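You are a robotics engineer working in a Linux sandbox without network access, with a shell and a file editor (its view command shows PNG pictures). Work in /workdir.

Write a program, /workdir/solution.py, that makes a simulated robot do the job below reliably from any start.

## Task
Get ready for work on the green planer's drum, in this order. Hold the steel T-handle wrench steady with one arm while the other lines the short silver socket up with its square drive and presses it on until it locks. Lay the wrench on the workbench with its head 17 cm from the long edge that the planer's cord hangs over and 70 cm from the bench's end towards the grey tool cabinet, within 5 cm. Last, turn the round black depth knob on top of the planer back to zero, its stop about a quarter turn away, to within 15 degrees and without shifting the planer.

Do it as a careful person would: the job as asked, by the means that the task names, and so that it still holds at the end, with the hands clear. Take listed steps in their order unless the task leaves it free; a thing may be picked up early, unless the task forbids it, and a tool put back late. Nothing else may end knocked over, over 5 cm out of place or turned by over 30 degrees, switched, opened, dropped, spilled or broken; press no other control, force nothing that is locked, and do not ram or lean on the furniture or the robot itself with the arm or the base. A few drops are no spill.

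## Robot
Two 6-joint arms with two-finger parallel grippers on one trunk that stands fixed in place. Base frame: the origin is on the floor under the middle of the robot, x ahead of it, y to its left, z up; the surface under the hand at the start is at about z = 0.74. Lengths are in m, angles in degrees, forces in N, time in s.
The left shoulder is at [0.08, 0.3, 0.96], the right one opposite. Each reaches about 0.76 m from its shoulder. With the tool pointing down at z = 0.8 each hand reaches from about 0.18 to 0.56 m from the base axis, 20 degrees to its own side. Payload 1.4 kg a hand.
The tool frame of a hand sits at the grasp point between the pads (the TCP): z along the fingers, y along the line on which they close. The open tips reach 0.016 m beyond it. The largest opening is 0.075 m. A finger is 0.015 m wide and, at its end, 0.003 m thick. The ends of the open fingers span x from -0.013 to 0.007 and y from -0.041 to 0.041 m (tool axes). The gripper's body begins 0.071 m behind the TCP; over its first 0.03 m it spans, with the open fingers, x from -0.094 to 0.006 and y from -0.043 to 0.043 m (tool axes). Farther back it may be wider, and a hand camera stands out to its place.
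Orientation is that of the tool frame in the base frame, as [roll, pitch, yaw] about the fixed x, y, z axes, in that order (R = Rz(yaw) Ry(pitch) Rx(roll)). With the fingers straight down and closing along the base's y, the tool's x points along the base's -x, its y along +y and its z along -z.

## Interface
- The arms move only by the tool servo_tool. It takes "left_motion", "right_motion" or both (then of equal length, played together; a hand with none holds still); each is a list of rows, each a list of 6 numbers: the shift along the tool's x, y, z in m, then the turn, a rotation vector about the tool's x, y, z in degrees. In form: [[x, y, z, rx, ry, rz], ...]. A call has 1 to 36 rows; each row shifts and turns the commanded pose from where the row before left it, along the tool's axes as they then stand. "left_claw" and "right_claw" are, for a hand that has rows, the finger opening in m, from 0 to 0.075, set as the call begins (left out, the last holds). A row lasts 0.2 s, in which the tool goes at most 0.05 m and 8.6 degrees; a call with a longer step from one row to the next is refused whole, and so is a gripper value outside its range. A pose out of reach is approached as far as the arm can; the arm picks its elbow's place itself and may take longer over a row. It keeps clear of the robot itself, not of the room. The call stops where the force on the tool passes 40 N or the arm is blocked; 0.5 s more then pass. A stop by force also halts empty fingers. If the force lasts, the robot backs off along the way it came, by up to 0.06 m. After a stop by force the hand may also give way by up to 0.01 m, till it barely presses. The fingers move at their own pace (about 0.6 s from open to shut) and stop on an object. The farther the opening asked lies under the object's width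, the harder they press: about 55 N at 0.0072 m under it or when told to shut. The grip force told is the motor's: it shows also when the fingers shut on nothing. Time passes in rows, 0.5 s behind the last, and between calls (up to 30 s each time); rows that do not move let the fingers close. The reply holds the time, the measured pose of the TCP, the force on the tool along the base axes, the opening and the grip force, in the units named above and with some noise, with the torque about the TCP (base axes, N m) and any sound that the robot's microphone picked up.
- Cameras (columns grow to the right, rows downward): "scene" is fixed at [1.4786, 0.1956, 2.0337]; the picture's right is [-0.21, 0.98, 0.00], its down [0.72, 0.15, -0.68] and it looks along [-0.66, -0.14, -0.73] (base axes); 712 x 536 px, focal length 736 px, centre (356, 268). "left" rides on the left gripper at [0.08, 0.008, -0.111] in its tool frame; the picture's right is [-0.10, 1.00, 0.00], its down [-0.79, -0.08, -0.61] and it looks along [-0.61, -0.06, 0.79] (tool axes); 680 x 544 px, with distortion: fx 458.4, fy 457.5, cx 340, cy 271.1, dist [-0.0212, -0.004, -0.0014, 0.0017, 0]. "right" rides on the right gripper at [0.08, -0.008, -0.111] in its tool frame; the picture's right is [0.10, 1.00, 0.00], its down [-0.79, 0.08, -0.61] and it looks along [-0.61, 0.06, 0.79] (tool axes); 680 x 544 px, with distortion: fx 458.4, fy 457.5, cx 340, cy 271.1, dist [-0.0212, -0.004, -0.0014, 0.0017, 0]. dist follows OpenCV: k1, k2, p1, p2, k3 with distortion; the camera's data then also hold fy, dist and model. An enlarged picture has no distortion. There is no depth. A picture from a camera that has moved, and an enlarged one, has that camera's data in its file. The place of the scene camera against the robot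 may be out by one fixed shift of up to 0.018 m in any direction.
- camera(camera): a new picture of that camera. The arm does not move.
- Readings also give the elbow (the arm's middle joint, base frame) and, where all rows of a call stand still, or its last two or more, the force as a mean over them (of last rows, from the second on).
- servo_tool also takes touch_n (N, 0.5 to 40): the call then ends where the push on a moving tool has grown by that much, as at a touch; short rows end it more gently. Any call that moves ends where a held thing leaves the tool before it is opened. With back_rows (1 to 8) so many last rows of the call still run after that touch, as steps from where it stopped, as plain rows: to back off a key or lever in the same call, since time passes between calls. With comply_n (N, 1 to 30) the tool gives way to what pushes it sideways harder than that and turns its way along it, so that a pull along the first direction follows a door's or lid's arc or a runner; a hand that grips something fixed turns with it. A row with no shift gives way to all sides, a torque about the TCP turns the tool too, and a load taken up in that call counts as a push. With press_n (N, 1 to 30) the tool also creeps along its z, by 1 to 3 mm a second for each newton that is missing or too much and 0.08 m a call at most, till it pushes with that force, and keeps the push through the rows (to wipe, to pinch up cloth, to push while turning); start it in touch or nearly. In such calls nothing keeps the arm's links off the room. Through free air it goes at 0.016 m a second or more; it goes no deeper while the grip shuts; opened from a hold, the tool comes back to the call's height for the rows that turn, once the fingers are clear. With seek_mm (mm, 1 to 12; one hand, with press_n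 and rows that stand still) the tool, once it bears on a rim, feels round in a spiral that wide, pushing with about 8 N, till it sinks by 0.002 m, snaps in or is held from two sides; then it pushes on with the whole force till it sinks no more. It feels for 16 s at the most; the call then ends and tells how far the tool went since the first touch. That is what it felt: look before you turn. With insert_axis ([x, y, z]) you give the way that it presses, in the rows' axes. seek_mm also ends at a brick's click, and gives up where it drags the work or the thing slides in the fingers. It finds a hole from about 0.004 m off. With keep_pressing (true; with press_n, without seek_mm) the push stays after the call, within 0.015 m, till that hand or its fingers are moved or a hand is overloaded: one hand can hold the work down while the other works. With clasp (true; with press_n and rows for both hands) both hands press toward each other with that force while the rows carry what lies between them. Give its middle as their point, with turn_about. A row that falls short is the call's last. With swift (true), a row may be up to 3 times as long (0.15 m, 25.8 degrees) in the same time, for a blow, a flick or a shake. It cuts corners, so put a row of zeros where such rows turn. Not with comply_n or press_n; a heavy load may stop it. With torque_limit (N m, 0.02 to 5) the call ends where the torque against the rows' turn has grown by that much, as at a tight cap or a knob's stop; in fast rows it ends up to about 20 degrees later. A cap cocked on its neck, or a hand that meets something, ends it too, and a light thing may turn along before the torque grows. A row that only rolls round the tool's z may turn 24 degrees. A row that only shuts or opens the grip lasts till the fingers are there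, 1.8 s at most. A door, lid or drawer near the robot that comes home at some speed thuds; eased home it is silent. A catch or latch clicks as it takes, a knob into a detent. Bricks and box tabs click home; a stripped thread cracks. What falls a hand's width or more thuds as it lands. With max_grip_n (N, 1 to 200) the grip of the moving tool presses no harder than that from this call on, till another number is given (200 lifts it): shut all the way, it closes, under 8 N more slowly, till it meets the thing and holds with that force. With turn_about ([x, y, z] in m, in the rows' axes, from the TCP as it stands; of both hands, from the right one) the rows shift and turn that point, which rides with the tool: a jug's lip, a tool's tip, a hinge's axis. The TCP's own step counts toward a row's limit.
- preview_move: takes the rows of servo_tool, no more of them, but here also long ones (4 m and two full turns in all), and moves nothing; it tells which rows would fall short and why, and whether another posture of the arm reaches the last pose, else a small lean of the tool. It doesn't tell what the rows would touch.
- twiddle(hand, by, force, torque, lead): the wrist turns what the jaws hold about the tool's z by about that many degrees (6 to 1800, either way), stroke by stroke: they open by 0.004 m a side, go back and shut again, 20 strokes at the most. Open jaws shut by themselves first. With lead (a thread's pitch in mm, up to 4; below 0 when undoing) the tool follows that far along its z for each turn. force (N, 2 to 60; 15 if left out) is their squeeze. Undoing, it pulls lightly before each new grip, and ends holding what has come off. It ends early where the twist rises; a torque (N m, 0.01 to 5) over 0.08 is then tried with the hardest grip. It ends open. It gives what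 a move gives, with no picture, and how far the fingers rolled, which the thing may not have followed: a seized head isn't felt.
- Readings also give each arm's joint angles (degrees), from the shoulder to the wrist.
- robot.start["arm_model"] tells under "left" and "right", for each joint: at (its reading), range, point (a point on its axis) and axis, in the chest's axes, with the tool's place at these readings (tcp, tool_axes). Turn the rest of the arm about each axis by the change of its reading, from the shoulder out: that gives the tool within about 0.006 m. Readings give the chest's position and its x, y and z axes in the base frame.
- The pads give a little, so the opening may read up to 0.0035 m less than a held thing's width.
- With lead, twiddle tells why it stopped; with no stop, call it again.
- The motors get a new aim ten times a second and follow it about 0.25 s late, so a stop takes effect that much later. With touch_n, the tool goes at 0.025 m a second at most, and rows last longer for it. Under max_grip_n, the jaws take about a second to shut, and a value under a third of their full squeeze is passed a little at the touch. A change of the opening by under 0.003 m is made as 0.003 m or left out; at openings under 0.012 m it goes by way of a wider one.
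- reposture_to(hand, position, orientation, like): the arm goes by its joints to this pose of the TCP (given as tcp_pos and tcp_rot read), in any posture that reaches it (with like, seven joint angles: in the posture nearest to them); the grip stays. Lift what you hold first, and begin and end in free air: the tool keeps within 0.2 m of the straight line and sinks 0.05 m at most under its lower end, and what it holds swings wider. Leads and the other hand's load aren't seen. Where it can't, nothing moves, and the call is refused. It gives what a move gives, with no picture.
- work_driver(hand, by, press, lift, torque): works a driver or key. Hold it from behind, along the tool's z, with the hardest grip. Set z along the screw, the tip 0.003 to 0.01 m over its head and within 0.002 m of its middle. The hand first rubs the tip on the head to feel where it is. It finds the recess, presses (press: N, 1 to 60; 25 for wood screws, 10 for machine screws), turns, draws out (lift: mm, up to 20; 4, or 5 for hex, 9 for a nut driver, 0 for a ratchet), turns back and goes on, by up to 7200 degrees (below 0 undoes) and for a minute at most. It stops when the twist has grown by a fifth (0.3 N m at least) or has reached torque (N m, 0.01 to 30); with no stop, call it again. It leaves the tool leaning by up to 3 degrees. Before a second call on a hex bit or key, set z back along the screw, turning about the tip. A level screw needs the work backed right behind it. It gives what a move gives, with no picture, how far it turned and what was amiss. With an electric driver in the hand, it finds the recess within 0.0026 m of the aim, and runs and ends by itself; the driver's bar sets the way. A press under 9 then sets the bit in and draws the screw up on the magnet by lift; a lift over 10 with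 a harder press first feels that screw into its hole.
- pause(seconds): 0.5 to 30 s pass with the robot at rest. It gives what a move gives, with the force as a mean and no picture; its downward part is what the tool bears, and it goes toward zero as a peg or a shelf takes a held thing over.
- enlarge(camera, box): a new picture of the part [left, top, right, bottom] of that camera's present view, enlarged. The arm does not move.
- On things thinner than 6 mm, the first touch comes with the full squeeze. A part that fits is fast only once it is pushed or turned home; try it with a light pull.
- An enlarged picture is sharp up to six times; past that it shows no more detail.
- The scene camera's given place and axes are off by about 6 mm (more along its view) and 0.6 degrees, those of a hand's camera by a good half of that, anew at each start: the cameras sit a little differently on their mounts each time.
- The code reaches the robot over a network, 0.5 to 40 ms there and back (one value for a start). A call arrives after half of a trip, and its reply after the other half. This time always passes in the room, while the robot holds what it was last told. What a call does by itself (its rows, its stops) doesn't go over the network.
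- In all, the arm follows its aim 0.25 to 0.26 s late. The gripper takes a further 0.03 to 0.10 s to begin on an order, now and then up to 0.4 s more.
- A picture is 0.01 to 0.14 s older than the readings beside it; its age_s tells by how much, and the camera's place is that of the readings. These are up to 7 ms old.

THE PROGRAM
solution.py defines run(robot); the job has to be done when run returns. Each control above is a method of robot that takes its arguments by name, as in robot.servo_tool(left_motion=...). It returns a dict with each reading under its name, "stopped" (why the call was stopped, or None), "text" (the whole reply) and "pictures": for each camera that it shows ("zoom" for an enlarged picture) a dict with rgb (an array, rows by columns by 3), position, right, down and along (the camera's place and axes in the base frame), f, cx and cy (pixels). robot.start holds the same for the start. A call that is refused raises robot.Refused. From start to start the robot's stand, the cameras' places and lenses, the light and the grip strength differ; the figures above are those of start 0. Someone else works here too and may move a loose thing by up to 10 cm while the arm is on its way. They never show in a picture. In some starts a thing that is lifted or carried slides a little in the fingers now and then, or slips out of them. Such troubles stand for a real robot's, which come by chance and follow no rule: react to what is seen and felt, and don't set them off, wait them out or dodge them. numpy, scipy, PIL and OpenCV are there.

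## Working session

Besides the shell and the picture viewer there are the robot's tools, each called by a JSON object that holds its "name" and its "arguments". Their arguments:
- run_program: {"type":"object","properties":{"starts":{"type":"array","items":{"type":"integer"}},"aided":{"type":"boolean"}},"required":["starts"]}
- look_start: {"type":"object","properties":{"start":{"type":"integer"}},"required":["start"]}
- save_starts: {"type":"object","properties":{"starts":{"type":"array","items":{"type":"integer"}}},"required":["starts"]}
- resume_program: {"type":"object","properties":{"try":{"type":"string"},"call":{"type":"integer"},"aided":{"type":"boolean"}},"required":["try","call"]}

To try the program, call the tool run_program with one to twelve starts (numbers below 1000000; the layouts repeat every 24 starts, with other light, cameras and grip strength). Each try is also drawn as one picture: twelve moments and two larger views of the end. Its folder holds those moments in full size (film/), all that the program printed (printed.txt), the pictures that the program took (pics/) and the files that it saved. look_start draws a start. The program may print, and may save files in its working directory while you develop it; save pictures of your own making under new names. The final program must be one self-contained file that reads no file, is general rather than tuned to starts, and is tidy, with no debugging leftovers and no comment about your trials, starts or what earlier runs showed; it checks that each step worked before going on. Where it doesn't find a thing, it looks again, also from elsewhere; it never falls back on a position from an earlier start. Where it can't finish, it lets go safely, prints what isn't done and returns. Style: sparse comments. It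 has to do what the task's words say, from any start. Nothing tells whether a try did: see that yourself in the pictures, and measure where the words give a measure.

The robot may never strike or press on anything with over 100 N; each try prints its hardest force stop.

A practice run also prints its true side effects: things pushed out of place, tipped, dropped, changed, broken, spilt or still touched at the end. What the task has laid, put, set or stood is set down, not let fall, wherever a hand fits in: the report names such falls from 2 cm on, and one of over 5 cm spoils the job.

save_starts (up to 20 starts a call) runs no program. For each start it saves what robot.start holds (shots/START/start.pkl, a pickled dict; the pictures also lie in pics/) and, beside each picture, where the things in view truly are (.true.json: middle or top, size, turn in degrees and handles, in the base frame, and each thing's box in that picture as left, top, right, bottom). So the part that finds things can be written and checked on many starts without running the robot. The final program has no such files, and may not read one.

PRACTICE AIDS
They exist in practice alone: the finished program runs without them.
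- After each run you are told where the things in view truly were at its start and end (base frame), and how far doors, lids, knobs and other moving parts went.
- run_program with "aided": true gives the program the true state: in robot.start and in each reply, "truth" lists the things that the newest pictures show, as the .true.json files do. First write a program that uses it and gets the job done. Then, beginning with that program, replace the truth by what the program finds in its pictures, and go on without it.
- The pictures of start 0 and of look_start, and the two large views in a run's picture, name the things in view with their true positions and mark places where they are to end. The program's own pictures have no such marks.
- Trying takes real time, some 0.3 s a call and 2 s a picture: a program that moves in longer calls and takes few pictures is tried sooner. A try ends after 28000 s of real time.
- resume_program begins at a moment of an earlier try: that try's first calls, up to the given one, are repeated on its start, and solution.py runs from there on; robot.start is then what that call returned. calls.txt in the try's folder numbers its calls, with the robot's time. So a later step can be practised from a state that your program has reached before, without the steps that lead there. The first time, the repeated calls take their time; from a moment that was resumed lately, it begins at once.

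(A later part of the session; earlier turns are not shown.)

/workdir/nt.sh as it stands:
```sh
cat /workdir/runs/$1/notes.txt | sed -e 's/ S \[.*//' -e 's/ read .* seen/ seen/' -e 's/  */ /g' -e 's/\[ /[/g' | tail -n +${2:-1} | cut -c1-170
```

```bash
cd /workdir && cat > nt2.sh <<'E'
sh /workdir/nt.sh $1 | sed -n '/INJECT/,$p' | awk '{k=$3 $4 $5 $6 $7; if ($3=="hunt") {if (k!=p) print; p=k} else {print; p=""}}' | grep -v -e steer -e seen -e sight -e peek -e "carry margin" | cut -c1-${3:-105} | head -${2:-20}
E
for r in 2 5 6 7; do echo == $r; sh nt2.sh 036_start$r 19; done
```

```text
== 2
 11 19.0 INJECT drop right [0.415 -0.251 0.863]
 13 19.0 TROUBLE pressing the socket on injected
 22 38.8 hunt socket 0.12 [440.8 -570. 753. 121.6 -25.8 107.3]
 23 38.8 hunt socket 0.24 [438.9 -25.5 753. 97.3 -56.1 85.9]
 24 38.8 hunt socket 0.25 [538.9 -128.7 753. 97.3 -56.1 85.9]
 25 38.8 hunt socket 0.29 [228.2 259.1 740. 0. 0. 0. ]
 36 69.0 hunt socket 0.64 [592.9 481.9 753. 79.2 -71.3 69.9]
 39 80.8 hunt dish 0.32 [505.9 -76.8 782. 0. 0. 0. ]
 39 80.8 TROUBLE pressing the socket on no grip is in reach
 45 89.9 hunt socket 0.19 [225. -524.3 753. 105.8 -47.1 93.4]
 46 89.9 hunt socket 0.23 [438.9 -25.5 753. 97.3 -56.1 85.9]
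 47 89.9 hunt socket 0.25 [538.9 -128.7 753. 97.3 -56.1 85.9]
 48 89.9 hunt socket 0.38 [234.5 248.6 753. -79.2 -71.3 -69.9]
 57 113.5 hunt dish 0.32 [505.9 -76.8 782. 0. 0. 0. ]
 57 113.5 socket grip left 0 60 16.34
 59 119.1 spot left 0.31 [9. -45.4 65.5 5.3 4. -0. ]
 59 119.1 TROUBLE pressing the socket on the hand's camera does not see what it is to take
 65 130.5 hunt socket 0.17 [225.6 -523.3 753. 105.8 -47.1 93.4]
 66 130.5 hunt socket 0.23 [438.9 -25.5 753. 97.3 -56.1 85.9]
== 5
 30 57.5 INJECT drop left [0.36 0.019 0.872]
 32 57.5 TROUBLE pressing the socket on injected
 38 71.1 hunt socket 0.15 [466.6 -545.6 753. -20.3 -95.6 -17.9]
 39 71.1 hunt socket 0.47 [382. 51.3 753. 105.8 -47.1 93.4]
 42 79.2 hunt dish 0.41 [510.3 -75. 782. 0. 0. 0. ]
 42 79.2 socket grip left 0 120 49.04
 44 84.5 spot left 0.38 [7.2 -2.8 4.2 -10.8 -0.8 -0. ]
 44 84.5 TROUBLE pressing the socket on the hand's camera does not see what it is to take
 50 94.6 hunt socket 0.18 [286.9 -671.4 740. 0. 0. 0. ]
 51 94.6 hunt socket 0.43 [382. 51.3 753. 105.8 -47.1 93.4]
 54 102.1 hunt dish 0.41 [510.3 -75. 782. 0. 0. 0. ]
 54 102.1 socket grip left 0 120 49.04
 56 107.4 spot left 0.38 [7.2 -2.8 4.4 -10.9 -0.6 -0. ]
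 56 107.4 TROUBLE pressing the socket on the hand's camera does not see what it is to take
 62 117.5 hunt socket 0.19 [286.9 -671.4 740. 0. 0. 0. ]
 63 117.5 hunt socket 0.39 [382. 51.3 753. 105.8 -47.1 93.4]
 66 125.2 hunt dish 0.41 [510.3 -75. 782. 0. 0. 0. ]
 66 125.2 socket grip left 0 120 49.04
 68 130.4 spot left 0.38 [6.9 -3. 5.1 -11. -0.5 0. ]
== 6
 10 16.3 INJECT drop right [0.461 -0.298 0.861]
 12 16.3 TROUBLE pressing the socket on injected
 21 35.2 hunt socket 0.42 [415.6 -328.1 753. 30.4 -93.6 26.8]
 24 39.8 hunt dish 0.45 [532.2 -157. 782. 0. 0. 0. ]
 24 39.8 socket grip right 0 -60 16.25
 26 43.9 spot right 0.48 [-3.6 0.2 -1.6 -1.7 2. 0. ]
 28 47.2 spot right 0.57 [0.4 -1.5 0.1 3.7 -0.6 0. ]
 33 56.0 TROUBLE pressing the socket on a move was stopped: stopped in row 1 (right hand): the force on t
 42 72.3 hunt socket 0.40 [423.2 -326.1 753. 30.4 -93.6 26.8]
 45 77.0 hunt dish 0.45 [532.2 -157. 782. 0. 0. 0. ]
 45 77.0 socket grip right 0 -60 16.25
 47 81.2 spot right 0.49 [-4.6 -0.3 0.2 -3.2 1.3 -0. ]
 52 90.3 spot right 0.56 [1.1 0.5 -0.9 4.1 0.1 -0. ]
 57 99.2 TROUBLE pressing the socket on a move was stopped: stopped in row 1 (right hand): the force on t
 66 115.5 hunt socket 0.39 [432.7 -325.6 753. 30.4 -93.6 26.8]
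 70 115.5 hunt socket 0.43 [410.4 431.3 753. 105.8 -47.1 93.4]
 73 128.4 hunt dish 0.45 [532.2 -157. 782. 0. 0. 0. ]
 73 128.4 socket grip left 0 120 49.04
 75 132.5 spot left 0.19 [16. -13.7 21. 8. 1.5 0. ]
== 7
 51 112.2 INJECT drop left [0.474 0.13 0.962]
 53 112.2 TROUBLE pressing the socket on injected
 59 127.9 hunt dish 0.53 [532.7 -106.6 782. 0. 0. 0. ]
 68 150.1 down [0.552 -0.096 0.791] -0.007306
 74 159.7 hunt socket 0 None
 75 159.7 hunt socket 0.51 [461.7 64.8 753. 128.6 -13.5 113.5]
 78 168.3 hunt dish 0.46 [532.7 -106.6 782. 0. 0. 0. ]
 78 168.3 socket grip left 0 120 49.04
 80 173.4 spot left 0.40 [3.6 0.4 5.2 1.5 -0.5 0. ]
 82 176.9 spot left 0.44 [-0.6 -1.4 -5.9 0.7 2.5 -0. ]
 87 187.0 socket width 0.0146 [-3.9 -2.1 -3. 0.4 -0.6 -0.2]
 88 189.4 stand left 120.00 [420.8 18.6 752.9 97.8 127.5 -19.8] 49.04
 95 205.6 down [0.412 0.048 0.762] -0.009037
101 216.2 hunt socket 0.42 [395.4 52.8 753. 88.4 -64.2 78. ]
104 222.2 hunt dish 0.46 [532.7 -106.6 782. 0. 0. 0. ]
104 222.2 socket grip left 0 120 49.04
106 227.4 spot left 0.33 [-6.5 -0.5 15.3 -0.9 4. 0. ]
106 227.4 TROUBLE pressing the socket on the hand's camera does not see what it is to take
112 238.4 hunt socket 0.11 [470.9 -616.8 753. 121.6 -25.8 107.3]
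```

```bash
cd /workdir; ls; wc -l src/*.py; cat mk.sh; cat faults.txt
```

```text
__pycache__
cal.py
chk.py
dev.py
f1.py
f2.py
f3.py
f4.py
fault_count.txt
faults.txt
g1.py
g2.py
g3.py
g4.py
g5.py
g6.py
g7.py
g8.py
g9.py
h1.py
h2.py
h3.py
h4.py
h5.py
j1.py
j2.py
k1.py
k2.py
k3.py
k4.py
k5.py
k6.py
lg.py
m1.py
m2.py
m3.py
m4.py
m5.py
m6.py
mk.sh
mont.py
nt.sh
nt2.sh
old
pics
runs
s1.py
s10.py
s11.py
s12.py
s2.py
s3.py
s4.py
s5.py
s6.py
s7.py
s8.py
s9.py
shots
solution.py
src
start0
sub.py
t1.py
t2.py
t3.py
tr.py
u1.py
u2.py
u3.py
u4.py
u5.py
u6.py
u7.py
u8.py
u9.py
v1.py
v2.py
view
  128 src/a_geom.py
  160 src/b_body.py
  294 src/c_vision.py
   64 src/d_shapes.py
   97 src/dev_log.py
   81 src/e_bench.py
  176 src/f_find.py
  204 src/g_hands.py
  148 src/h_fit.py
  193 src/i_job.py
   17 src/x_exp1.py
   19 src/x_exp2.py
   16 src/x_exp3.py
   16 src/x_exp4.py
   53 src/x_fault.py
   14 src/x_main.py
   13 src/x_res.py
 1693 total
cd /workdir; cat src/[a-i]_*.py src/dev_log.py src/${1:-x_main}.py > solution.py; python -m py_compile solution.py
["after('take_socket', 1, lambda j, o: drop(j, 'right'))",
 "after('align', 1, lambda j, o: drop(j, 'left'))",
 "after('take_socket', 2, lambda j, o: tipped(j, 'left', 30, 40))",
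 "after('take_socket', 1, lambda j, o: tipped(j, 'right', 35))"]
```

```bash
cd /workdir; cat src/a_geom.py src/b_body.py src/c_vision.py src/d_shapes.py
```

```text
import re
from contextlib import suppress

import cv2
import numpy as np
from scipy.ndimage import gaussian_filter1d, maximum_filter, uniform_filter1d
from scipy.spatial import ConvexHull
from scipy.spatial.transform import Rotation

X, Y, Z = np.eye(3)
RAD = np.pi / 180
SIDE = {"left": 1, "right": -1}
OTHER = {"left": "right", "right": "left"}


# ---------------------------------------------------------------- geometry

def unit(v):
    v = np.asarray(v, float)
    return v / (np.linalg.norm(v, axis=-1, keepdims=True) + 1e-12)


def pose(R=np.eye(3), p=(0, 0, 0)):
    T = np.eye(4)
    T[:3, :3], T[:3, 3] = R, p
    return T


def shift(*p):
    return pose(p=p if len(p) == 3 else p[0])


def turn(axis, degrees):
    return pose(cv2.Rodrigues(unit(axis) * degrees * RAD)[0])


def inv(T):
    return pose(T[:3, :3].T, -T[:3, :3].T @ T[:3, 3])


def apply(T, points):
    return np.asarray(points, float) @ T[:3, :3].T + T[:3, 3]


def frame(p, z, x):
    z = unit(z)
    x = unit(x - z * (x @ z))
    return pose(np.c_[x, np.cross(z, x), z], p)


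def rotvec(T):
    return Rotation.from_matrix(T[:3, :3]).as_rotvec() / RAD


def twist(T):
    """Shift in m and rotation vector in degrees."""
    return np.r_[T[:3, 3], rotvec(T)]


def untwist(v):
    return pose(cv2.Rodrigues(np.asarray(v[3:6], float) * RAD)[0], v[:3])


def gap(A, B):
    v = twist(inv(A) @ B)
    return np.linalg.norm(v[:3]), np.linalg.norm(v[3:])


def blend(A, B, t):
    return A @ untwist(t * twist(inv(A) @ B))


def wrap(angle, period=360):
    return (angle + period / 2) % period - period / 2


def heading(v):
    return np.arctan2(v[1], v[0]) / RAD


def level(degrees):
    return np.array([np.cos(degrees * RAD), np.sin(degrees * RAD), 0])


# ---------------------------------------------------------------- arm kinematics

UPPER, FORE, FORE_BEND, LINK = 0.264, 0.2523, 13.75, 0.074
WRIST_TO_TCP = np.array([0.0442, 0, 0.1665])
Q_LOW = np.array([-148, -88, 20, -88, -88, -118])
Q_HIGH = np.array([148, 118, 175, 88, 88, 118])


def arm_root(hand):
    return np.array([0.06, 0.3 * SIDE[hand], 0.96])


def arm_chain(hand, q):
    """Tool pose, a point on each joint's axis, and the axes."""
    out, across = level(q[0]), level(q[0] + 90)
    points = [arm_root(hand), arm_root(hand) + 0.02 * out]
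    pitch = q[1] + q[2] + q[3]
    for length, a in ((UPPER, q[1]), (FORE, q[1] + q[2] - FORE_BEND), (LINK, pitch)):
        points.append(points[-1] + length * (np.sin(a * RAD) * out + np.cos(a * RAD) * Z))
    wrist = shift(points[-1]) @ turn(Z, q[0]) @ turn(Y, pitch) @ turn(X, q[4])
    axes = [Z, across, across, across, wrist[:3, 0], wrist[:3, 2]]
    return wrist @ turn(Z, q[5]) @ shift(WRIST_TO_TCP), np.array(points + points[-1:]), np.array(axes)


def joints_for(hand, T):
    """Joint angles for a tool pose, and the degrees left to the nearest limit."""
    w = apply(T, -WRIST_TO_TCP) - arm_root(hand)
    yaw = heading(w)
    M = turn(Z, -yaw)[:3, :3] @ T[:3, :3]
    pitch = np.arctan2(M[0, 2], M[2, 2]) % (2 * np.pi)
    r = np.hypot(w[0], w[1]) - 0.02 - LINK * np.sin(pitch)
    h = w[2] - LINK * np.cos(pitch)
    span = np.hypot(r, h)
    bend = np.arccos(np.clip((span ** 2 - UPPER ** 2 - FORE ** 2) / (2 * UPPER * FORE), -1, 1))
    lift = np.arctan2(r, h) - np.arctan2(FORE * np.sin(bend), UPPER + FORE * np.cos(bend))
    q = np.array([0, lift, bend, pitch - lift - bend, -np.arcsin(np.clip(M[1, 2], -1, 1)),
                  np.arctan2(M[1, 0], M[1, 1])]) / RAD + [yaw, 0, FORE_BEND, -FORE_BEND, 0, 0]
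    spare = min((q - Q_LOW).min(), (Q_HIGH - q).min()) - 1000 * max(0, span - UPPER - FORE)
    return q, spare


def tool_pose(reply, hand):
    R = Rotation.from_euler("xyz", reply[hand + "_tcp_rot"], degrees=True).as_matrix()
    return pose(R, reply[hand + "_tcp_pos"])


# ---------------------------------------------------------------- moving

STIFFNESS = np.array([80, 80, 80, 20, 20, 10]) * RAD    # N m per degree
STICTION = np.array([0.25, 0.75, 0.4, 0.45, 0.3, 0.25])  # degrees by which a joint trails its aim
OPEN = 0.075


class Trouble(Exception):
    pass


def eased(n):
    t = np.arange(1, n + 1) / n
    return t * t * (3 - 2 * t)


def yielding(hand, q, force, point):
    """Degrees by which the joints' aims must lead so that a point of the tool exerts a force."""
    T, points, axes = arm_chain(hand, q)
    return (axes * np.cross(apply(T, point) - points, force)).sum(1) / STIFFNESS


def rows_for(A, B, pace):
    distance, angle = gap(A, B)
    return int(3 + 2 * min(distance / 0.01, 1) + max(distance / 0.03, angle / 5.5) / pace)


class Body:
    """Both arms. Their soft joints rest off their aims, so the aims lead the wanted poses by friction and load."""

    def __init__(self, robot):
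        self.robot, self.reply = robot, robot.start
        self.aim = {h: self.tool(h) for h in SIDE}
        self.want, self.home = dict(self.aim), dict(self.aim)
        self.rest = {h: self.joints(h) for h in SIDE}
        self.trim = {h: np.zeros(6) for h in SIDE}
        self.lead = {h: np.zeros(6) for h in SIDE}
        self.load = {h: (0, np.zeros(3)) for h in SIDE}
        self.held, self.heard = {}, ""
        self.views = {c: View(p) for c, p in robot.start["pictures"].items()}
        self.correction = {"scene": np.eye(4), **{h: self.calibrate(h) for h in SIDE}}
        self.mount = {h: inv(self.tool(h)) @ self.views[h].T @ self.correction[h] for h in SIDE}

    def calibrate(self, hand):
        """Corrects the given place of a hand's camera by where it sees its own fingers."""
        view, T = self.views[hand], self.tool(hand)
        fit = search(view, finger_shape(self.width(hand)), T, 0.014, [0.006] * 3 + [0.4] * 3, scales=np.linspace(0.9, 1.1, 5))
        return inv(view.T) @ T @ inv(fit.T) @ view.T if fit.score > 0.5 else np.eye(4)

    def tool(self, hand):
        return tool_pose(self.reply, hand)

    def joints(self, hand):
        return joints_for(hand, self.tool(hand))[0]

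    def width(self, hand):
        return self.reply[hand + "_grip_width"]

    def free(self):
        return [h for h in SIDE if h not in self.held]

    def take_in(self, reply):
        self.reply = reply
        self.heard += str(reply.get("heard") or "")

    def play(self, aims, **options):
        """Runs the hands through equally long lists of joint aims."""
        poses = {h: [self.aim[h]] + [arm_chain(h, q)[0] for q in path] for h, path in aims.items()}
        rows = {h: [] for h in aims}
        for i in range(len(next(iter(aims.values())))):
            n = 1 + int(max(np.max(np.divide(gap(p[i], p[i + 1]), (0.049, 8.5))) for p in poses.values()))
            for h, p in poses.items():
                parts = [blend(p[i], p[i + 1], k / n) for k in range(n + 1)]
                rows[h] += [twist(inv(a) @ b).tolist() for a, b in zip(parts, parts[1:])]
        for i in range(0, len(next(iter(rows.values()))), 36):
            self.take_in(self.robot.servo_tool(**{h + "_motion": r[i:i + 36] for h, r in rows.items()}, **options))
            if self.reply["stopped"] or "would meet" in self.reply["text"]:
                for h in aims:
                    self.aim[h] = self.want[h] = self.tool(h)
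                    self.rest[h] = self.joints(h)
                raise Trouble(f"a move was stopped: {self.reply['stopped'] or 'the robot is in its own way'}")
        self.aim.update({h: p[-1] for h, p in poses.items()})

    def follow(self, paths, pushes=None, **options):
        """Takes the hands through equally long lists of poses. pushes: for each pose, a force and its tool point."""
        aims = {}
        for h, path in paths.items():
            aims[h] = []
            weight, centre = self.load[h]
            for i, T in enumerate(path):
                q, spare = joints_for(h, T)
                if spare < 0:
                    raise Trouble("a pose is out of reach")
                q = q + self.trim[h] + yielding(h, q, weight * Z, centre) + (yielding(h, q, *pushes[h][i]) if pushes else 0)
                self.lead[h] = np.clip(self.lead[h] + np.clip((q - self.rest[h]) / 0.1, -1.2, 1.2), -1, 1)
                self.rest[h] = q
                aims[h].append(q + STICTION * self.lead[h])
            aims[h] += [aims[h][-1], self.rest[h] + STICTION * self.lead[h] / 2]
            self.want[h] = path[-1]
        self.play(aims, **options)

    def move(self, hand, *poses, pace=1.0, claw=None, about=np.eye(4)):
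        """Straight moves of a frame that rides with the tool; poses are those of the tool."""
        path, last = [], self.want[hand]
        for T in poses:
            path += [blend(last @ about, T @ about, t) @ inv(about) for t in eased(rows_for(last, T, pace))]
            last = T
        self.follow({hand: path}, **({} if claw is None else {hand + "_claw": claw}))

    def swing(self, hand, T, claw=None):
        """A move by the joints, for large turns of the wrist."""
        a, b = joints_for(hand, self.want[hand])[0], joints_for(hand, T)[0]
        n = max(rows_for(self.want[hand], T, 1.0), int(np.abs(b - a).max() / 6))
        path = [arm_chain(hand, a + t * (b - a))[0] for t in eased(n)]
        self.follow({hand: path}, **({} if claw is None else {hand + "_claw": claw}))

    def settle(self, hand):
        """Trims the aims until the free hand rests where it is wanted."""
        for _ in range(3):
            distance, angle = gap(self.tool(hand), self.want[hand])
            if distance < 0.0025 and angle < 1.2:
                break
            q = joints_for(hand, self.want[hand])[0]
            step = 0.75 * np.clip(q - self.joints(hand), -2, 2)
            self.trim[hand] += step
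            self.follow({hand: [arm_chain(hand, q - (1 - t) * step)[0] for t in (0.1, 0.3, 0.55, 0.8, 1)]})

    def park(self, hand):
        self.trim[hand] = np.zeros(6)
        self.swing(hand, shift(-0.03, 0, 0.06) @ self.home[hand])

    def claw(self, hand, width, force=200):
        self.play({hand: [joints_for(hand, self.aim[hand])[0]] * 5}, max_grip_n=force, **{hand + "_claw": width})

    def lower(self, hand, T):
        """Goes down to about pose T, until the bench bears what the hand holds."""
        lags = []
        for depth in np.arange(-0.008, 0.05, 0.004):
            self.move(hand, shift(0, 0, -depth) @ T, pace=0.4)
            lags.append(self.tool(hand)[2, 3] - self.want[hand][2, 3])
            if lags[-1] > max(min(lags), 0) + 0.004:
                return
        raise Trouble("the bench was not felt")

    def camera_pose(self, camera):
        return self.tool(camera) @ self.mount[camera] if camera in SIDE else self.views[camera].T

    def look(self, camera, points, margin):
        """An enlarged view that holds the points, with a margin in m around them."""
        whole = self.views[camera]
        whole.T = self.camera_pose(camera)
        pixels = whole.project(points)
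        r = margin * whole.f / np.linalg.norm(np.asarray(points) - whole.T[:3, 3], axis=1, keepdims=True)
        low, high = (pixels - r).min(0), (pixels + r).max(0)
        half = np.clip(((high - low) / whole.size).max(), 1 / 6, 1) * whole.size / 2
        middle = np.clip((low + high) / 2, half, whole.size - half)
        box = np.r_[middle - half, middle + half].round().astype(int).tolist()
        return View(self.robot.enlarge(camera=camera, box=box)["pictures"]["zoom"], self.correction[camera])


# ---------------------------------------------------------------- edge models

MM = 0.001


def hull(points):
    return np.unique(ConvexHull(points).equations.round(6), axis=0)


def moved_hull(T, planes):
    normals = planes[:, :3] @ T[:3, :3].T
    return np.c_[normals, planes[:, 3] - normals @ T[:3, 3]]


def hidden(points, eye, hulls):
    out = np.zeros(len(points), bool)
    for planes in hulls:
        depth = -(points @ planes[:, :3].T + planes[:, 3] + 0.00008)
        rate = (eye - points) @ planes[:, :3].T
        t = depth / np.where(abs(rate) < 1e-12, 1e-12, rate)
        enter = np.where(rate < 0, t, 0).max(1)
        out |= np.maximum(enter, 0) < np.minimum(np.where(rate >= 0, t, 1).min(1), 1)
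    return out


class Shape:
    """Outline and crease edges of a rigid thing. Sizes are given in mm."""

    def __init__(self):
        self.cones, self.rings, self.lines, self.fillets, self.hulls = [], [], [], [], []

    def lathe(self, profile, rims=(), T=np.eye(4), sides=True):
        """A convex body of revolution from (z, radius) pairs."""
        profile = np.array(profile) * MM
        self.cones += [(T, a, b) for a, b in zip(profile, profile[1:]) if sides]
        self.rings += [(T, z * MM, r * MM) for z, r in rims]
        a = np.arange(32) * np.pi / 16
        self.hulls.append(hull(apply(T, [(r * np.cos(t), r * np.sin(t), z) for z, r in profile for t in a])))
        return self

    def line(self, a, b):
        self.lines.append((np.array(a) * MM, np.array(b) * MM))
        return self

    def polygon(self, sides, across, z, start=0):
        r = across / 2 / np.cos(np.pi / sides)
        corners = [r * level(start + (i + 0.5) * 360 / sides) + z * Z for i in range(sides + 1)]
        for a, b in zip(corners, corners[1:]):
            self.line(a, b)
        return self

    def peg(self, across, z0, z1, rounding):
        """A square peg with rounded edges."""
        h, r, corners = (across / 2 - rounding) * MM, rounding * MM, []
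        for a in range(0, 360, 90):
            u, v = level(a), level(a + 90)
            foot, tip = h * (u + v) + z0 * MM * Z, h * (u + v) + (z1 * MM - r) * Z
            self.fillets += [(foot, tip, u, v, r), (tip - 2 * h * v, tip, u, Z, r)]
            corners += [foot + r * u, foot + r * v, tip + r * u, tip + r * v, tip + r * Z]
        self.hulls.append(hull(corners))
        return self.polygon(4, across, z0)

    def add(self, other, T):
        self.cones += [(T @ U, a, b) for U, a, b in other.cones]
        self.rings += [(T @ U, z, r) for U, z, r in other.rings]
        self.hulls += [moved_hull(T, h) for h in other.hulls]
        return self

    def edges(self, eye, spacing, covers=()):
        """Points and directions along the edges that show from the eye."""
        points, tangents, lines = [], [], list(self.lines)
        for T, (z0, r0), (z1, r1) in self.cones:
            c = (eye - T[:3, 3]) @ T[:3, :3]
            k = (r0 + (r1 - r0) / (z1 - z0) * (c[2] - z0)) / np.hypot(c[0], c[1])
            if abs(k) < 0.95:
                for side in (-1, 1):
                    u = level(heading(c) + side * np.arccos(k) / RAD)
                    lines.append(apply(T, [r0 * u + z0 * Z, r1 * u + z1 * Z]))
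        for a, b, u, v, r in self.fillets:
            n = unit(np.cross(b - a, eye - a))
            n = n * np.sign(n @ (u + v)) if (n @ u) * (n @ v) > 0 else unit(u + v)
            lines.append((a + r * n, b + r * n))
        for a, b in lines:
            n = int(np.linalg.norm(b - a) / spacing + 0.3)
            points.append(a + (b - a) * ((np.arange(n) + 0.5) / max(n, 1))[:, None])
            tangents.append(np.tile(unit(b - a), (n, 1)))
        for T, z, r in self.rings:
            a = np.linspace(0, 2 * np.pi, max(12, int(2 * np.pi * r / spacing)), endpoint=False)
            points.append(apply(T, np.c_[r * np.cos(a), r * np.sin(a), 0 * a + z]))
            tangents.append(np.c_[-np.sin(a), np.cos(a), 0 * a] @ T[:3, :3].T)
        points, tangents = np.vstack(points), np.vstack(tangents)
        facing = np.linalg.norm(np.cross(tangents, unit(eye - points)), axis=1)
        keep = ~hidden(points, eye, self.hulls + list(covers)) & (facing > 0.3)
        return points[keep], tangents[keep]


# ---------------------------------------------------------------- pictures and model fitting

BINS = 12


class View:
    """An undistorted picture with its camera's pose."""

    def __init__(self, picture, correction=np.eye(4)):
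        self.f, self.centre = picture["f"], np.array([picture["cx"], picture["cy"]]) - 0.5
        self.T = frame(picture["position"], picture["along"], np.array(picture["right"])) @ correction
        self.rgb = np.ascontiguousarray(picture["rgb"], np.uint8)
        if picture.get("dist") is not None:
            x, y, f = *self.centre, self.f
            self.rgb = cv2.undistort(self.rgb, np.array([[f, 0, x], [0, picture["fy"], y], [0, 0, 1]]), np.array(picture["dist"], float))
        self.size = np.array(self.rgb.shape[1::-1])
        mix = np.array([[0.3, 0.55, 0.15], [0.6, -0.6, 0], [0.3, 0.3, -0.6]], np.float32)
        self.tones = cv2.transform(22 * np.sqrt(self.rgb.astype(np.float32) + 8), mix)
        self.covers, self.blurred, self.maps = [], {}, {}

    def project(self, points):
        c = (np.asarray(points) - self.T[:3, 3]) @ self.T[:3, :3]
        return self.f * c[..., :2] / np.maximum(c[..., 2:], 1e-3) + self.centre

    def ray(self, pixel):
        return self.T[:3, :3] @ unit(np.r_[(np.asarray(pixel) - self.centre) / self.f, 1])

    def on_level(self, pixel, z):
        ray = self.ray(pixel)
        return self.T[:3, 3] + ray * (z - self.T[2, 3]) / ray[2]

    def holds(self, pixels, border=0):
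        return np.all((pixels > border) & (pixels < self.size - 1 - border), axis=-1)

    def sample(self, image, pixels):
        p = np.asarray(pixels, np.float32)
        flat = p.reshape(len(p), -1, 2)
        out = cv2.remap(image, flat[..., 0], flat[..., 1], cv2.INTER_LINEAR, borderMode=cv2.BORDER_REPLICATE)
        return out.reshape(p.shape[:-1] + image.shape[2:])

    def smooth(self, step):
        """The picture at a coarser scale, and the slope that its grain alone makes."""
        if step not in self.blurred:
            image = cv2.GaussianBlur(self.tones, (0, 0), 0.7 * step)
            slope = np.linalg.norm(image[::3, 2 * step::3] - image[::3, :-2 * step:3], axis=2) / 2
            self.blurred[step] = image, np.percentile(slope, 35) + 0.15
        return self.blurred[step]

    def strength(self, pixels, normals, reach, step, length):
        """How clearly an edge runs across each normal, from -reach to reach steps along it."""
        image, grain = self.smooth(step)
        along = normals[:, ::-1] * [1, -1]
        across = np.arange(-reach - 5, reach + 6) * step
        grid = (pixels[:, None, None] + across[:, None, None] * normals[:, None, None]
                + np.linspace(-0.5, 0.5, 7)[:, None] * length * along[:, None, None])
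        line = self.sample(image, grid).mean(2)
        slope = np.linalg.norm(line[:, 2:] - line[:, :-2], axis=2) / 2
        peak = np.maximum(slope - uniform_filter1d(slope, 9, axis=1) - 0.3 * grain, 0)
        top = maximum_filter(peak, (1, 5))
        return (peak / (top + 1.5 * grain))[:, 4:-4]

    def directions(self, step):
        """Maps, one for each direction, of how near an edge is."""
        if step not in self.maps:
            image, grain = self.smooth(step)
            small = image[::step, ::step]
            gx, gy = (cv2.Sobel(small, cv2.CV_32F, a, 1 - a) / 8 for a in (1, 0))
            xx, yy, xy = (gx * gx).sum(2), (gy * gy).sum(2), (gx * gy).sum(2)
            slope = np.sqrt(xx + yy)
            peak = np.maximum(slope - 0.9 * cv2.blur(slope, (5, 5)) - 0.3 * grain, 0)
            peak = peak / (peak + 1.5 * grain)
            angle = np.arctan2(2 * xy, xx - yy) / 2 / RAD
            maps = []
            for i in range(BINS):
                m = peak * np.exp(-(wrap(angle - i * 180 / BINS, 180) / 16) ** 2)
                m = cv2.GaussianBlur(cv2.dilate(m.astype(np.float32), np.ones((3, 3))), (0, 0), 0.8)
                maps.append(m - 0.6 * cv2.blur(m, (21, 21)))
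            self.maps[step] = np.array(maps)
        return self.maps[step]

    def outline(self, shape, T, spacing):
        """Edge points of a shape at pose T: in its frame, in the picture, and their normals there."""
        back = inv(T)
        eye = apply(back, self.T[:3, 3])
        pitch = spacing * np.linalg.norm(eye) / self.f
        points, tangents = shape.edges(eye, pitch, [moved_hull(back, c) for c in self.covers])
        pixels = self.project(apply(T, points))
        along = unit(self.project(apply(T, points + 1e-4 * tangents)) - pixels)
        return points, pixels, along[:, ::-1] * [1, -1]


def scan(view, shape, poses, reach, step, spacing, count, upright=False):
    """Slides each pose across the picture by up to reach (m); gives the best matches with their scores."""
    maps, found = view.directions(step), []
    for T in poses:
        centre = view.project(T[:3, 3])
        distance = np.linalg.norm(T[:3, 3] - view.T[:3, 3])
        r = int(reach * view.f / distance / step) + 1
        _, pixels, normals = view.outline(shape, T, spacing)
        near = view.holds(pixels, -r * step)
        if near.sum() < 8:
            continue
        total = np.zeros((2 * r + 1, 2 * r + 1), np.float32)
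        bins = np.round(np.arctan2(normals[:, 1], normals[:, 0]) * BINS / np.pi).astype(int) % BINS
        for (u, v), b in zip(np.round(pixels[near] / step).astype(int) - r, bins[near]):
            part = maps[b, max(v, 0):max(v + 2 * r + 1, 0), max(u, 0):max(u + 2 * r + 1, 0)]
            total[max(-v, 0):max(-v, 0) + part.shape[0], max(-u, 0):max(-u, 0) + part.shape[1]] += part
        rows, columns = np.nonzero(total == cv2.dilate(total, np.ones((5, 5))))
        for i in np.argsort(-total[rows, columns])[:3]:
            spot = centre + step * np.array([columns[i] - r, rows[i] - r])
            place = view.on_level(spot, T[2, 3]) if upright else view.T[:3, 3] + distance * view.ray(spot)
            found.append((total[rows[i], columns[i]] / near.sum(), pose(T[:3, :3], place)))
    best = []
    for score, T in sorted(found, key=lambda f: -f[0]):
        apart = [np.abs(view.project(apply(T, 0.015 * np.eye(3))) - view.project(apply(U, 0.015 * np.eye(3)))).max()
                 for _, U in best]
        if min(apart, default=np.inf) > 3 * step:
            best.append((score, T))
        if len(best) == count:
            break
    return best


def edge_terms(view, shape, T, spacing, reach, step):
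    """Edge strengths near the shape's outline, and how a small change of pose moves along them."""
    points, pixels, normals = view.outline(shape, T, spacing)
    seen = view.holds(pixels, 3)
    points, pixels, normals = points[seen], pixels[seen], normals[seen]
    if len(points) < 8:
        return np.zeros((8, 6)), np.zeros((8, 2 * reach + 1)), np.zeros((8, 2))
    c = apply(inv(view.T) @ T, points)
    pull = view.f / c[:, 2:] * np.c_[normals, -(normals * c[:, :2]).sum(1) / c[:, 2]] @ (inv(view.T) @ T)[:3, :3]
    J = np.c_[pull, np.cross(points, pull) * RAD] / step
    return J, view.strength(pixels, normals, reach, step, spacing), pixels


class Fit:
    def __init__(self, T, score, information):
        self.T, self.score, self.information = T, score, information


def refine(view, shape, T, prior, spread, spacing=14, steps=(3, 2, 1)):
    """Pulls a pose onto the picture's edges. spread: the prior's deviation along and about the shape's axes."""
    rng, spread = np.random.default_rng(0), np.asarray(spread, float)
    for step in steps:
        J, strength, _ = edge_terms(view, shape, T, spacing, 7, step)
        offset = twist(inv(prior) @ T)
        root = np.linalg.cholesky(np.linalg.inv(J.T @ J / len(J) / 1.2 ** 2 + np.diag(spread ** -2)))
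        best, rows = np.zeros(6), np.arange(len(J))
        for size, blur in ((1.0, 1.0), (0.6, 0.8), (0.35, 0.6), (0.2, 0.5), (0.1, 0.5)):
            table = np.pad(gaussian_filter1d(strength, blur, axis=1), ((0, 0), (1, 2)))
            trials = best + np.r_[np.zeros((1, 6)), size * rng.standard_normal((400, 6)) @ root.T]
            at = np.clip(trials @ J.T + 8, 0, 16)
            i = at.astype(int)
            value = (table[rows, i] * (i + 1 - at) + table[rows, i + 1] * (at - i)).mean(1)
            value -= 0.004 * (((offset + trials) / spread) ** 2).sum(1)
            best = trials[np.argsort(-value)[:6]].mean(0)
        T = T @ untwist(best)
    for _ in range(4):
        J, strength, _ = edge_terms(view, shape, T, spacing, 3, steps[-1])
        rows = np.arange(len(J))
        i = 1 + (strength * np.exp(-np.arange(-3, 4) ** 2 / 10))[:, 1:-1].argmax(1)
        a, b, c = (strength[rows, i + k] for k in (-1, 0, 1))
        miss = i - 3 + np.clip((c - a) / (2 * np.maximum(2 * b - a - c, 1e-3)), -1, 1)
        weight = b ** 2 / (1 + (miss / 0.8) ** 2)
        information = (J.T * weight) @ J
        offset = twist(inv(prior) @ T)
        T = T @ untwist(np.linalg.solve(information + np.diag(spread ** -2),
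                                        (J.T * weight) @ miss - offset / spread ** 2))
    score = np.mean(b * np.exp(-miss ** 2 / 2)) - 0.004 * ((offset / spread) ** 2).sum()
    return Fit(T, score, information)


def search(view, shape, guess, reach, spread, turns=(np.eye(4),), scales=(1,), spins=(0,)):
    """The best fit within reach (m) of a guess, also trying it turned, nearer or farther, and spun in the picture."""
    eye, ray = view.T[:3, 3], guess[:3, 3] - view.T[:3, 3]
    step = int(np.clip(0.5 * MM * view.f / np.linalg.norm(ray), 2, 6))
    poses = [shift(eye + s * ray) @ turn(ray, a) @ pose((guess @ T)[:3, :3]) for T in turns for s in scales for a in spins]
    best = Fit(guess, 0, np.zeros((6, 6)))
    for score, T in scan(view, shape, poses, reach, step, 3 * step, 8):
        fit = refine(view, shape, T, pose(guess[:3, :3], T[:3, 3]), spread, 3 * step, (step, 2, 1))
        fit.score = (fit.score + score) / 2
        best = max(best, fit, key=lambda f: f.score)
    return best


def polish(view, shape, T, guess, spread):
    """Tries a bar's fit nearer, farther and leaning in depth, since the shine on steel makes false edges."""
    eye, ray = view.T[:3, 3], T[:3, 3] - view.T[:3, 3]
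    starts = [shift(eye + s * ray) @ turn(np.cross(ray, T[:3, 0]), a) @ pose(T[:3, :3]) for s in (0.95, 1, 1.05) for a in (-5, 0, 5)]
    fits = [refine(view, shape, U, pose(guess[:3, :3], U[:3, 3]), spread, 12, (4, 2, 1)) for U in starts]
    return max(fits, key=lambda f: f.score - 4 * abs((f.T - guess)[:3, 3] @ unit(ray)))


def tilts(about_x, about_y=(0,), about_z=(0,)):
    return [turn(X, a) @ turn(Y, b) @ turn(Z, c) for a in about_x for b in about_y for c in about_z]


# ---------------------------------------------------------------- the things

FROM_EDGE, FROM_END, QUARTER = 0.17, 0.70, 90
BENCH = 0.74
RIM, KNOB_TOP = BENCH + 0.042, BENCH + 0.096
MIDDLE, SEAT, TIP = 0.007, 0.016, 0.031      # along the drive from the bar's axis: the head's middle, its shoulder, its end
RADIUS, BAR, DISH = 0.0108, 0.135, 0.074     # half the size of the head, of the bar and of the dish
LYING = 0.013                                # the height of a lying socket's mouth
FINGER = np.array([(-39.4, 0, -30), (-7.6, 0, 14.8), (3, 0, 14.8), (4, 4.5, 13), (4, 8.5, -9.5), (4, 22.2, -42),
                   (4, 0, -42), (-8, 4.5, 13), (-39.4, 12, -30)])


def finger_shape(width):
    s = Shape()
    for side in (1, -1):
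        corners = (FINGER + width / 2 / MM * Y) * [1, side, 1]
        for i in (0, 1, 3, 4):
            s.line(corners[i], corners[i + 1])
    return s


def fingers(T, width):
    return [hull(apply(T, (FINGER * MM + width / 2 * Y) * [1, side, 1])) for side in (1, -1)]


def socket_shape(mouth=False, held=False):
    """Origin in the square mouth, z towards the hex end."""
    s = Shape().lathe([(0, 9.85), (1, 10.78), (19.3, 10.78), (23.6, 7.68)],
                      [(0, 9.85), (1, 10.78), (6.03 if mouth else 7.13, 10.78)])
    s.lathe([(23.6, 7.68), (43.4, 7.68), (44, 7.06)], [(43.4, 7.68), (44, 7.06)], sides=not held)
    return s.polygon(4, 12.97, 0)


def wrench_shape(held=False, length=50):
    """Origin in the middle of the head, x along the bar, z along the drive."""
    rims = [(-17, 9.8), (-16, 10.77), (15.95, 9.34)]
    s = Shape().lathe(rims[:2] + [(14, 10.77)] + rims[2:], rims, sides=not held)
    s.peg(12.32, 15.95, 30.9, 0.7).polygon(4, 9, -17).lathe([(-length, 6.24), (length, 6.24)], T=turn(Y, 90))
    a = np.linspace(0, 2 * np.pi, 13)
    for side in (-1, 1) if not held else ():
        seam = 1.01 * np.c_[side * np.sqrt(10.77 ** 2 - (6.24 * np.cos(a)) ** 2), 6.24 * np.cos(a), 6.24 * np.sin(a)]
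        for p, q in zip(seam, seam[1:]):
            s.line(p, q)
    return s


def fitted_shape(length=50):
    return wrench_shape(length=length).add(socket_shape(), shift(0, 0, SEAT))


def dish_shape():
    """Origin in the middle of the rim."""
    s = Shape()
    s.rings += [(np.eye(4), 0, DISH), (np.eye(4), 0, DISH - 0.002)]
    return s


def knob_shape():
    """Origin in the middle of the top face."""
    s = Shape().lathe([(-22.2, 13.8), (-14.9, 23.6), (-1.9, 23.6), (0, 22.4)], [(0, 22.4), (-1.9, 23.6), (-14.9, 23.6)])
    s.lathe([(-34.8, 13.8), (-22.2, 13.8)], [(-34.8, 13.8)])
    return s.lathe([(-45.6, 21.1), (-37.6, 21.1), (-34.8, 13.8)], [(-37.6, 21.1), (-45.6, 21.1)])
```

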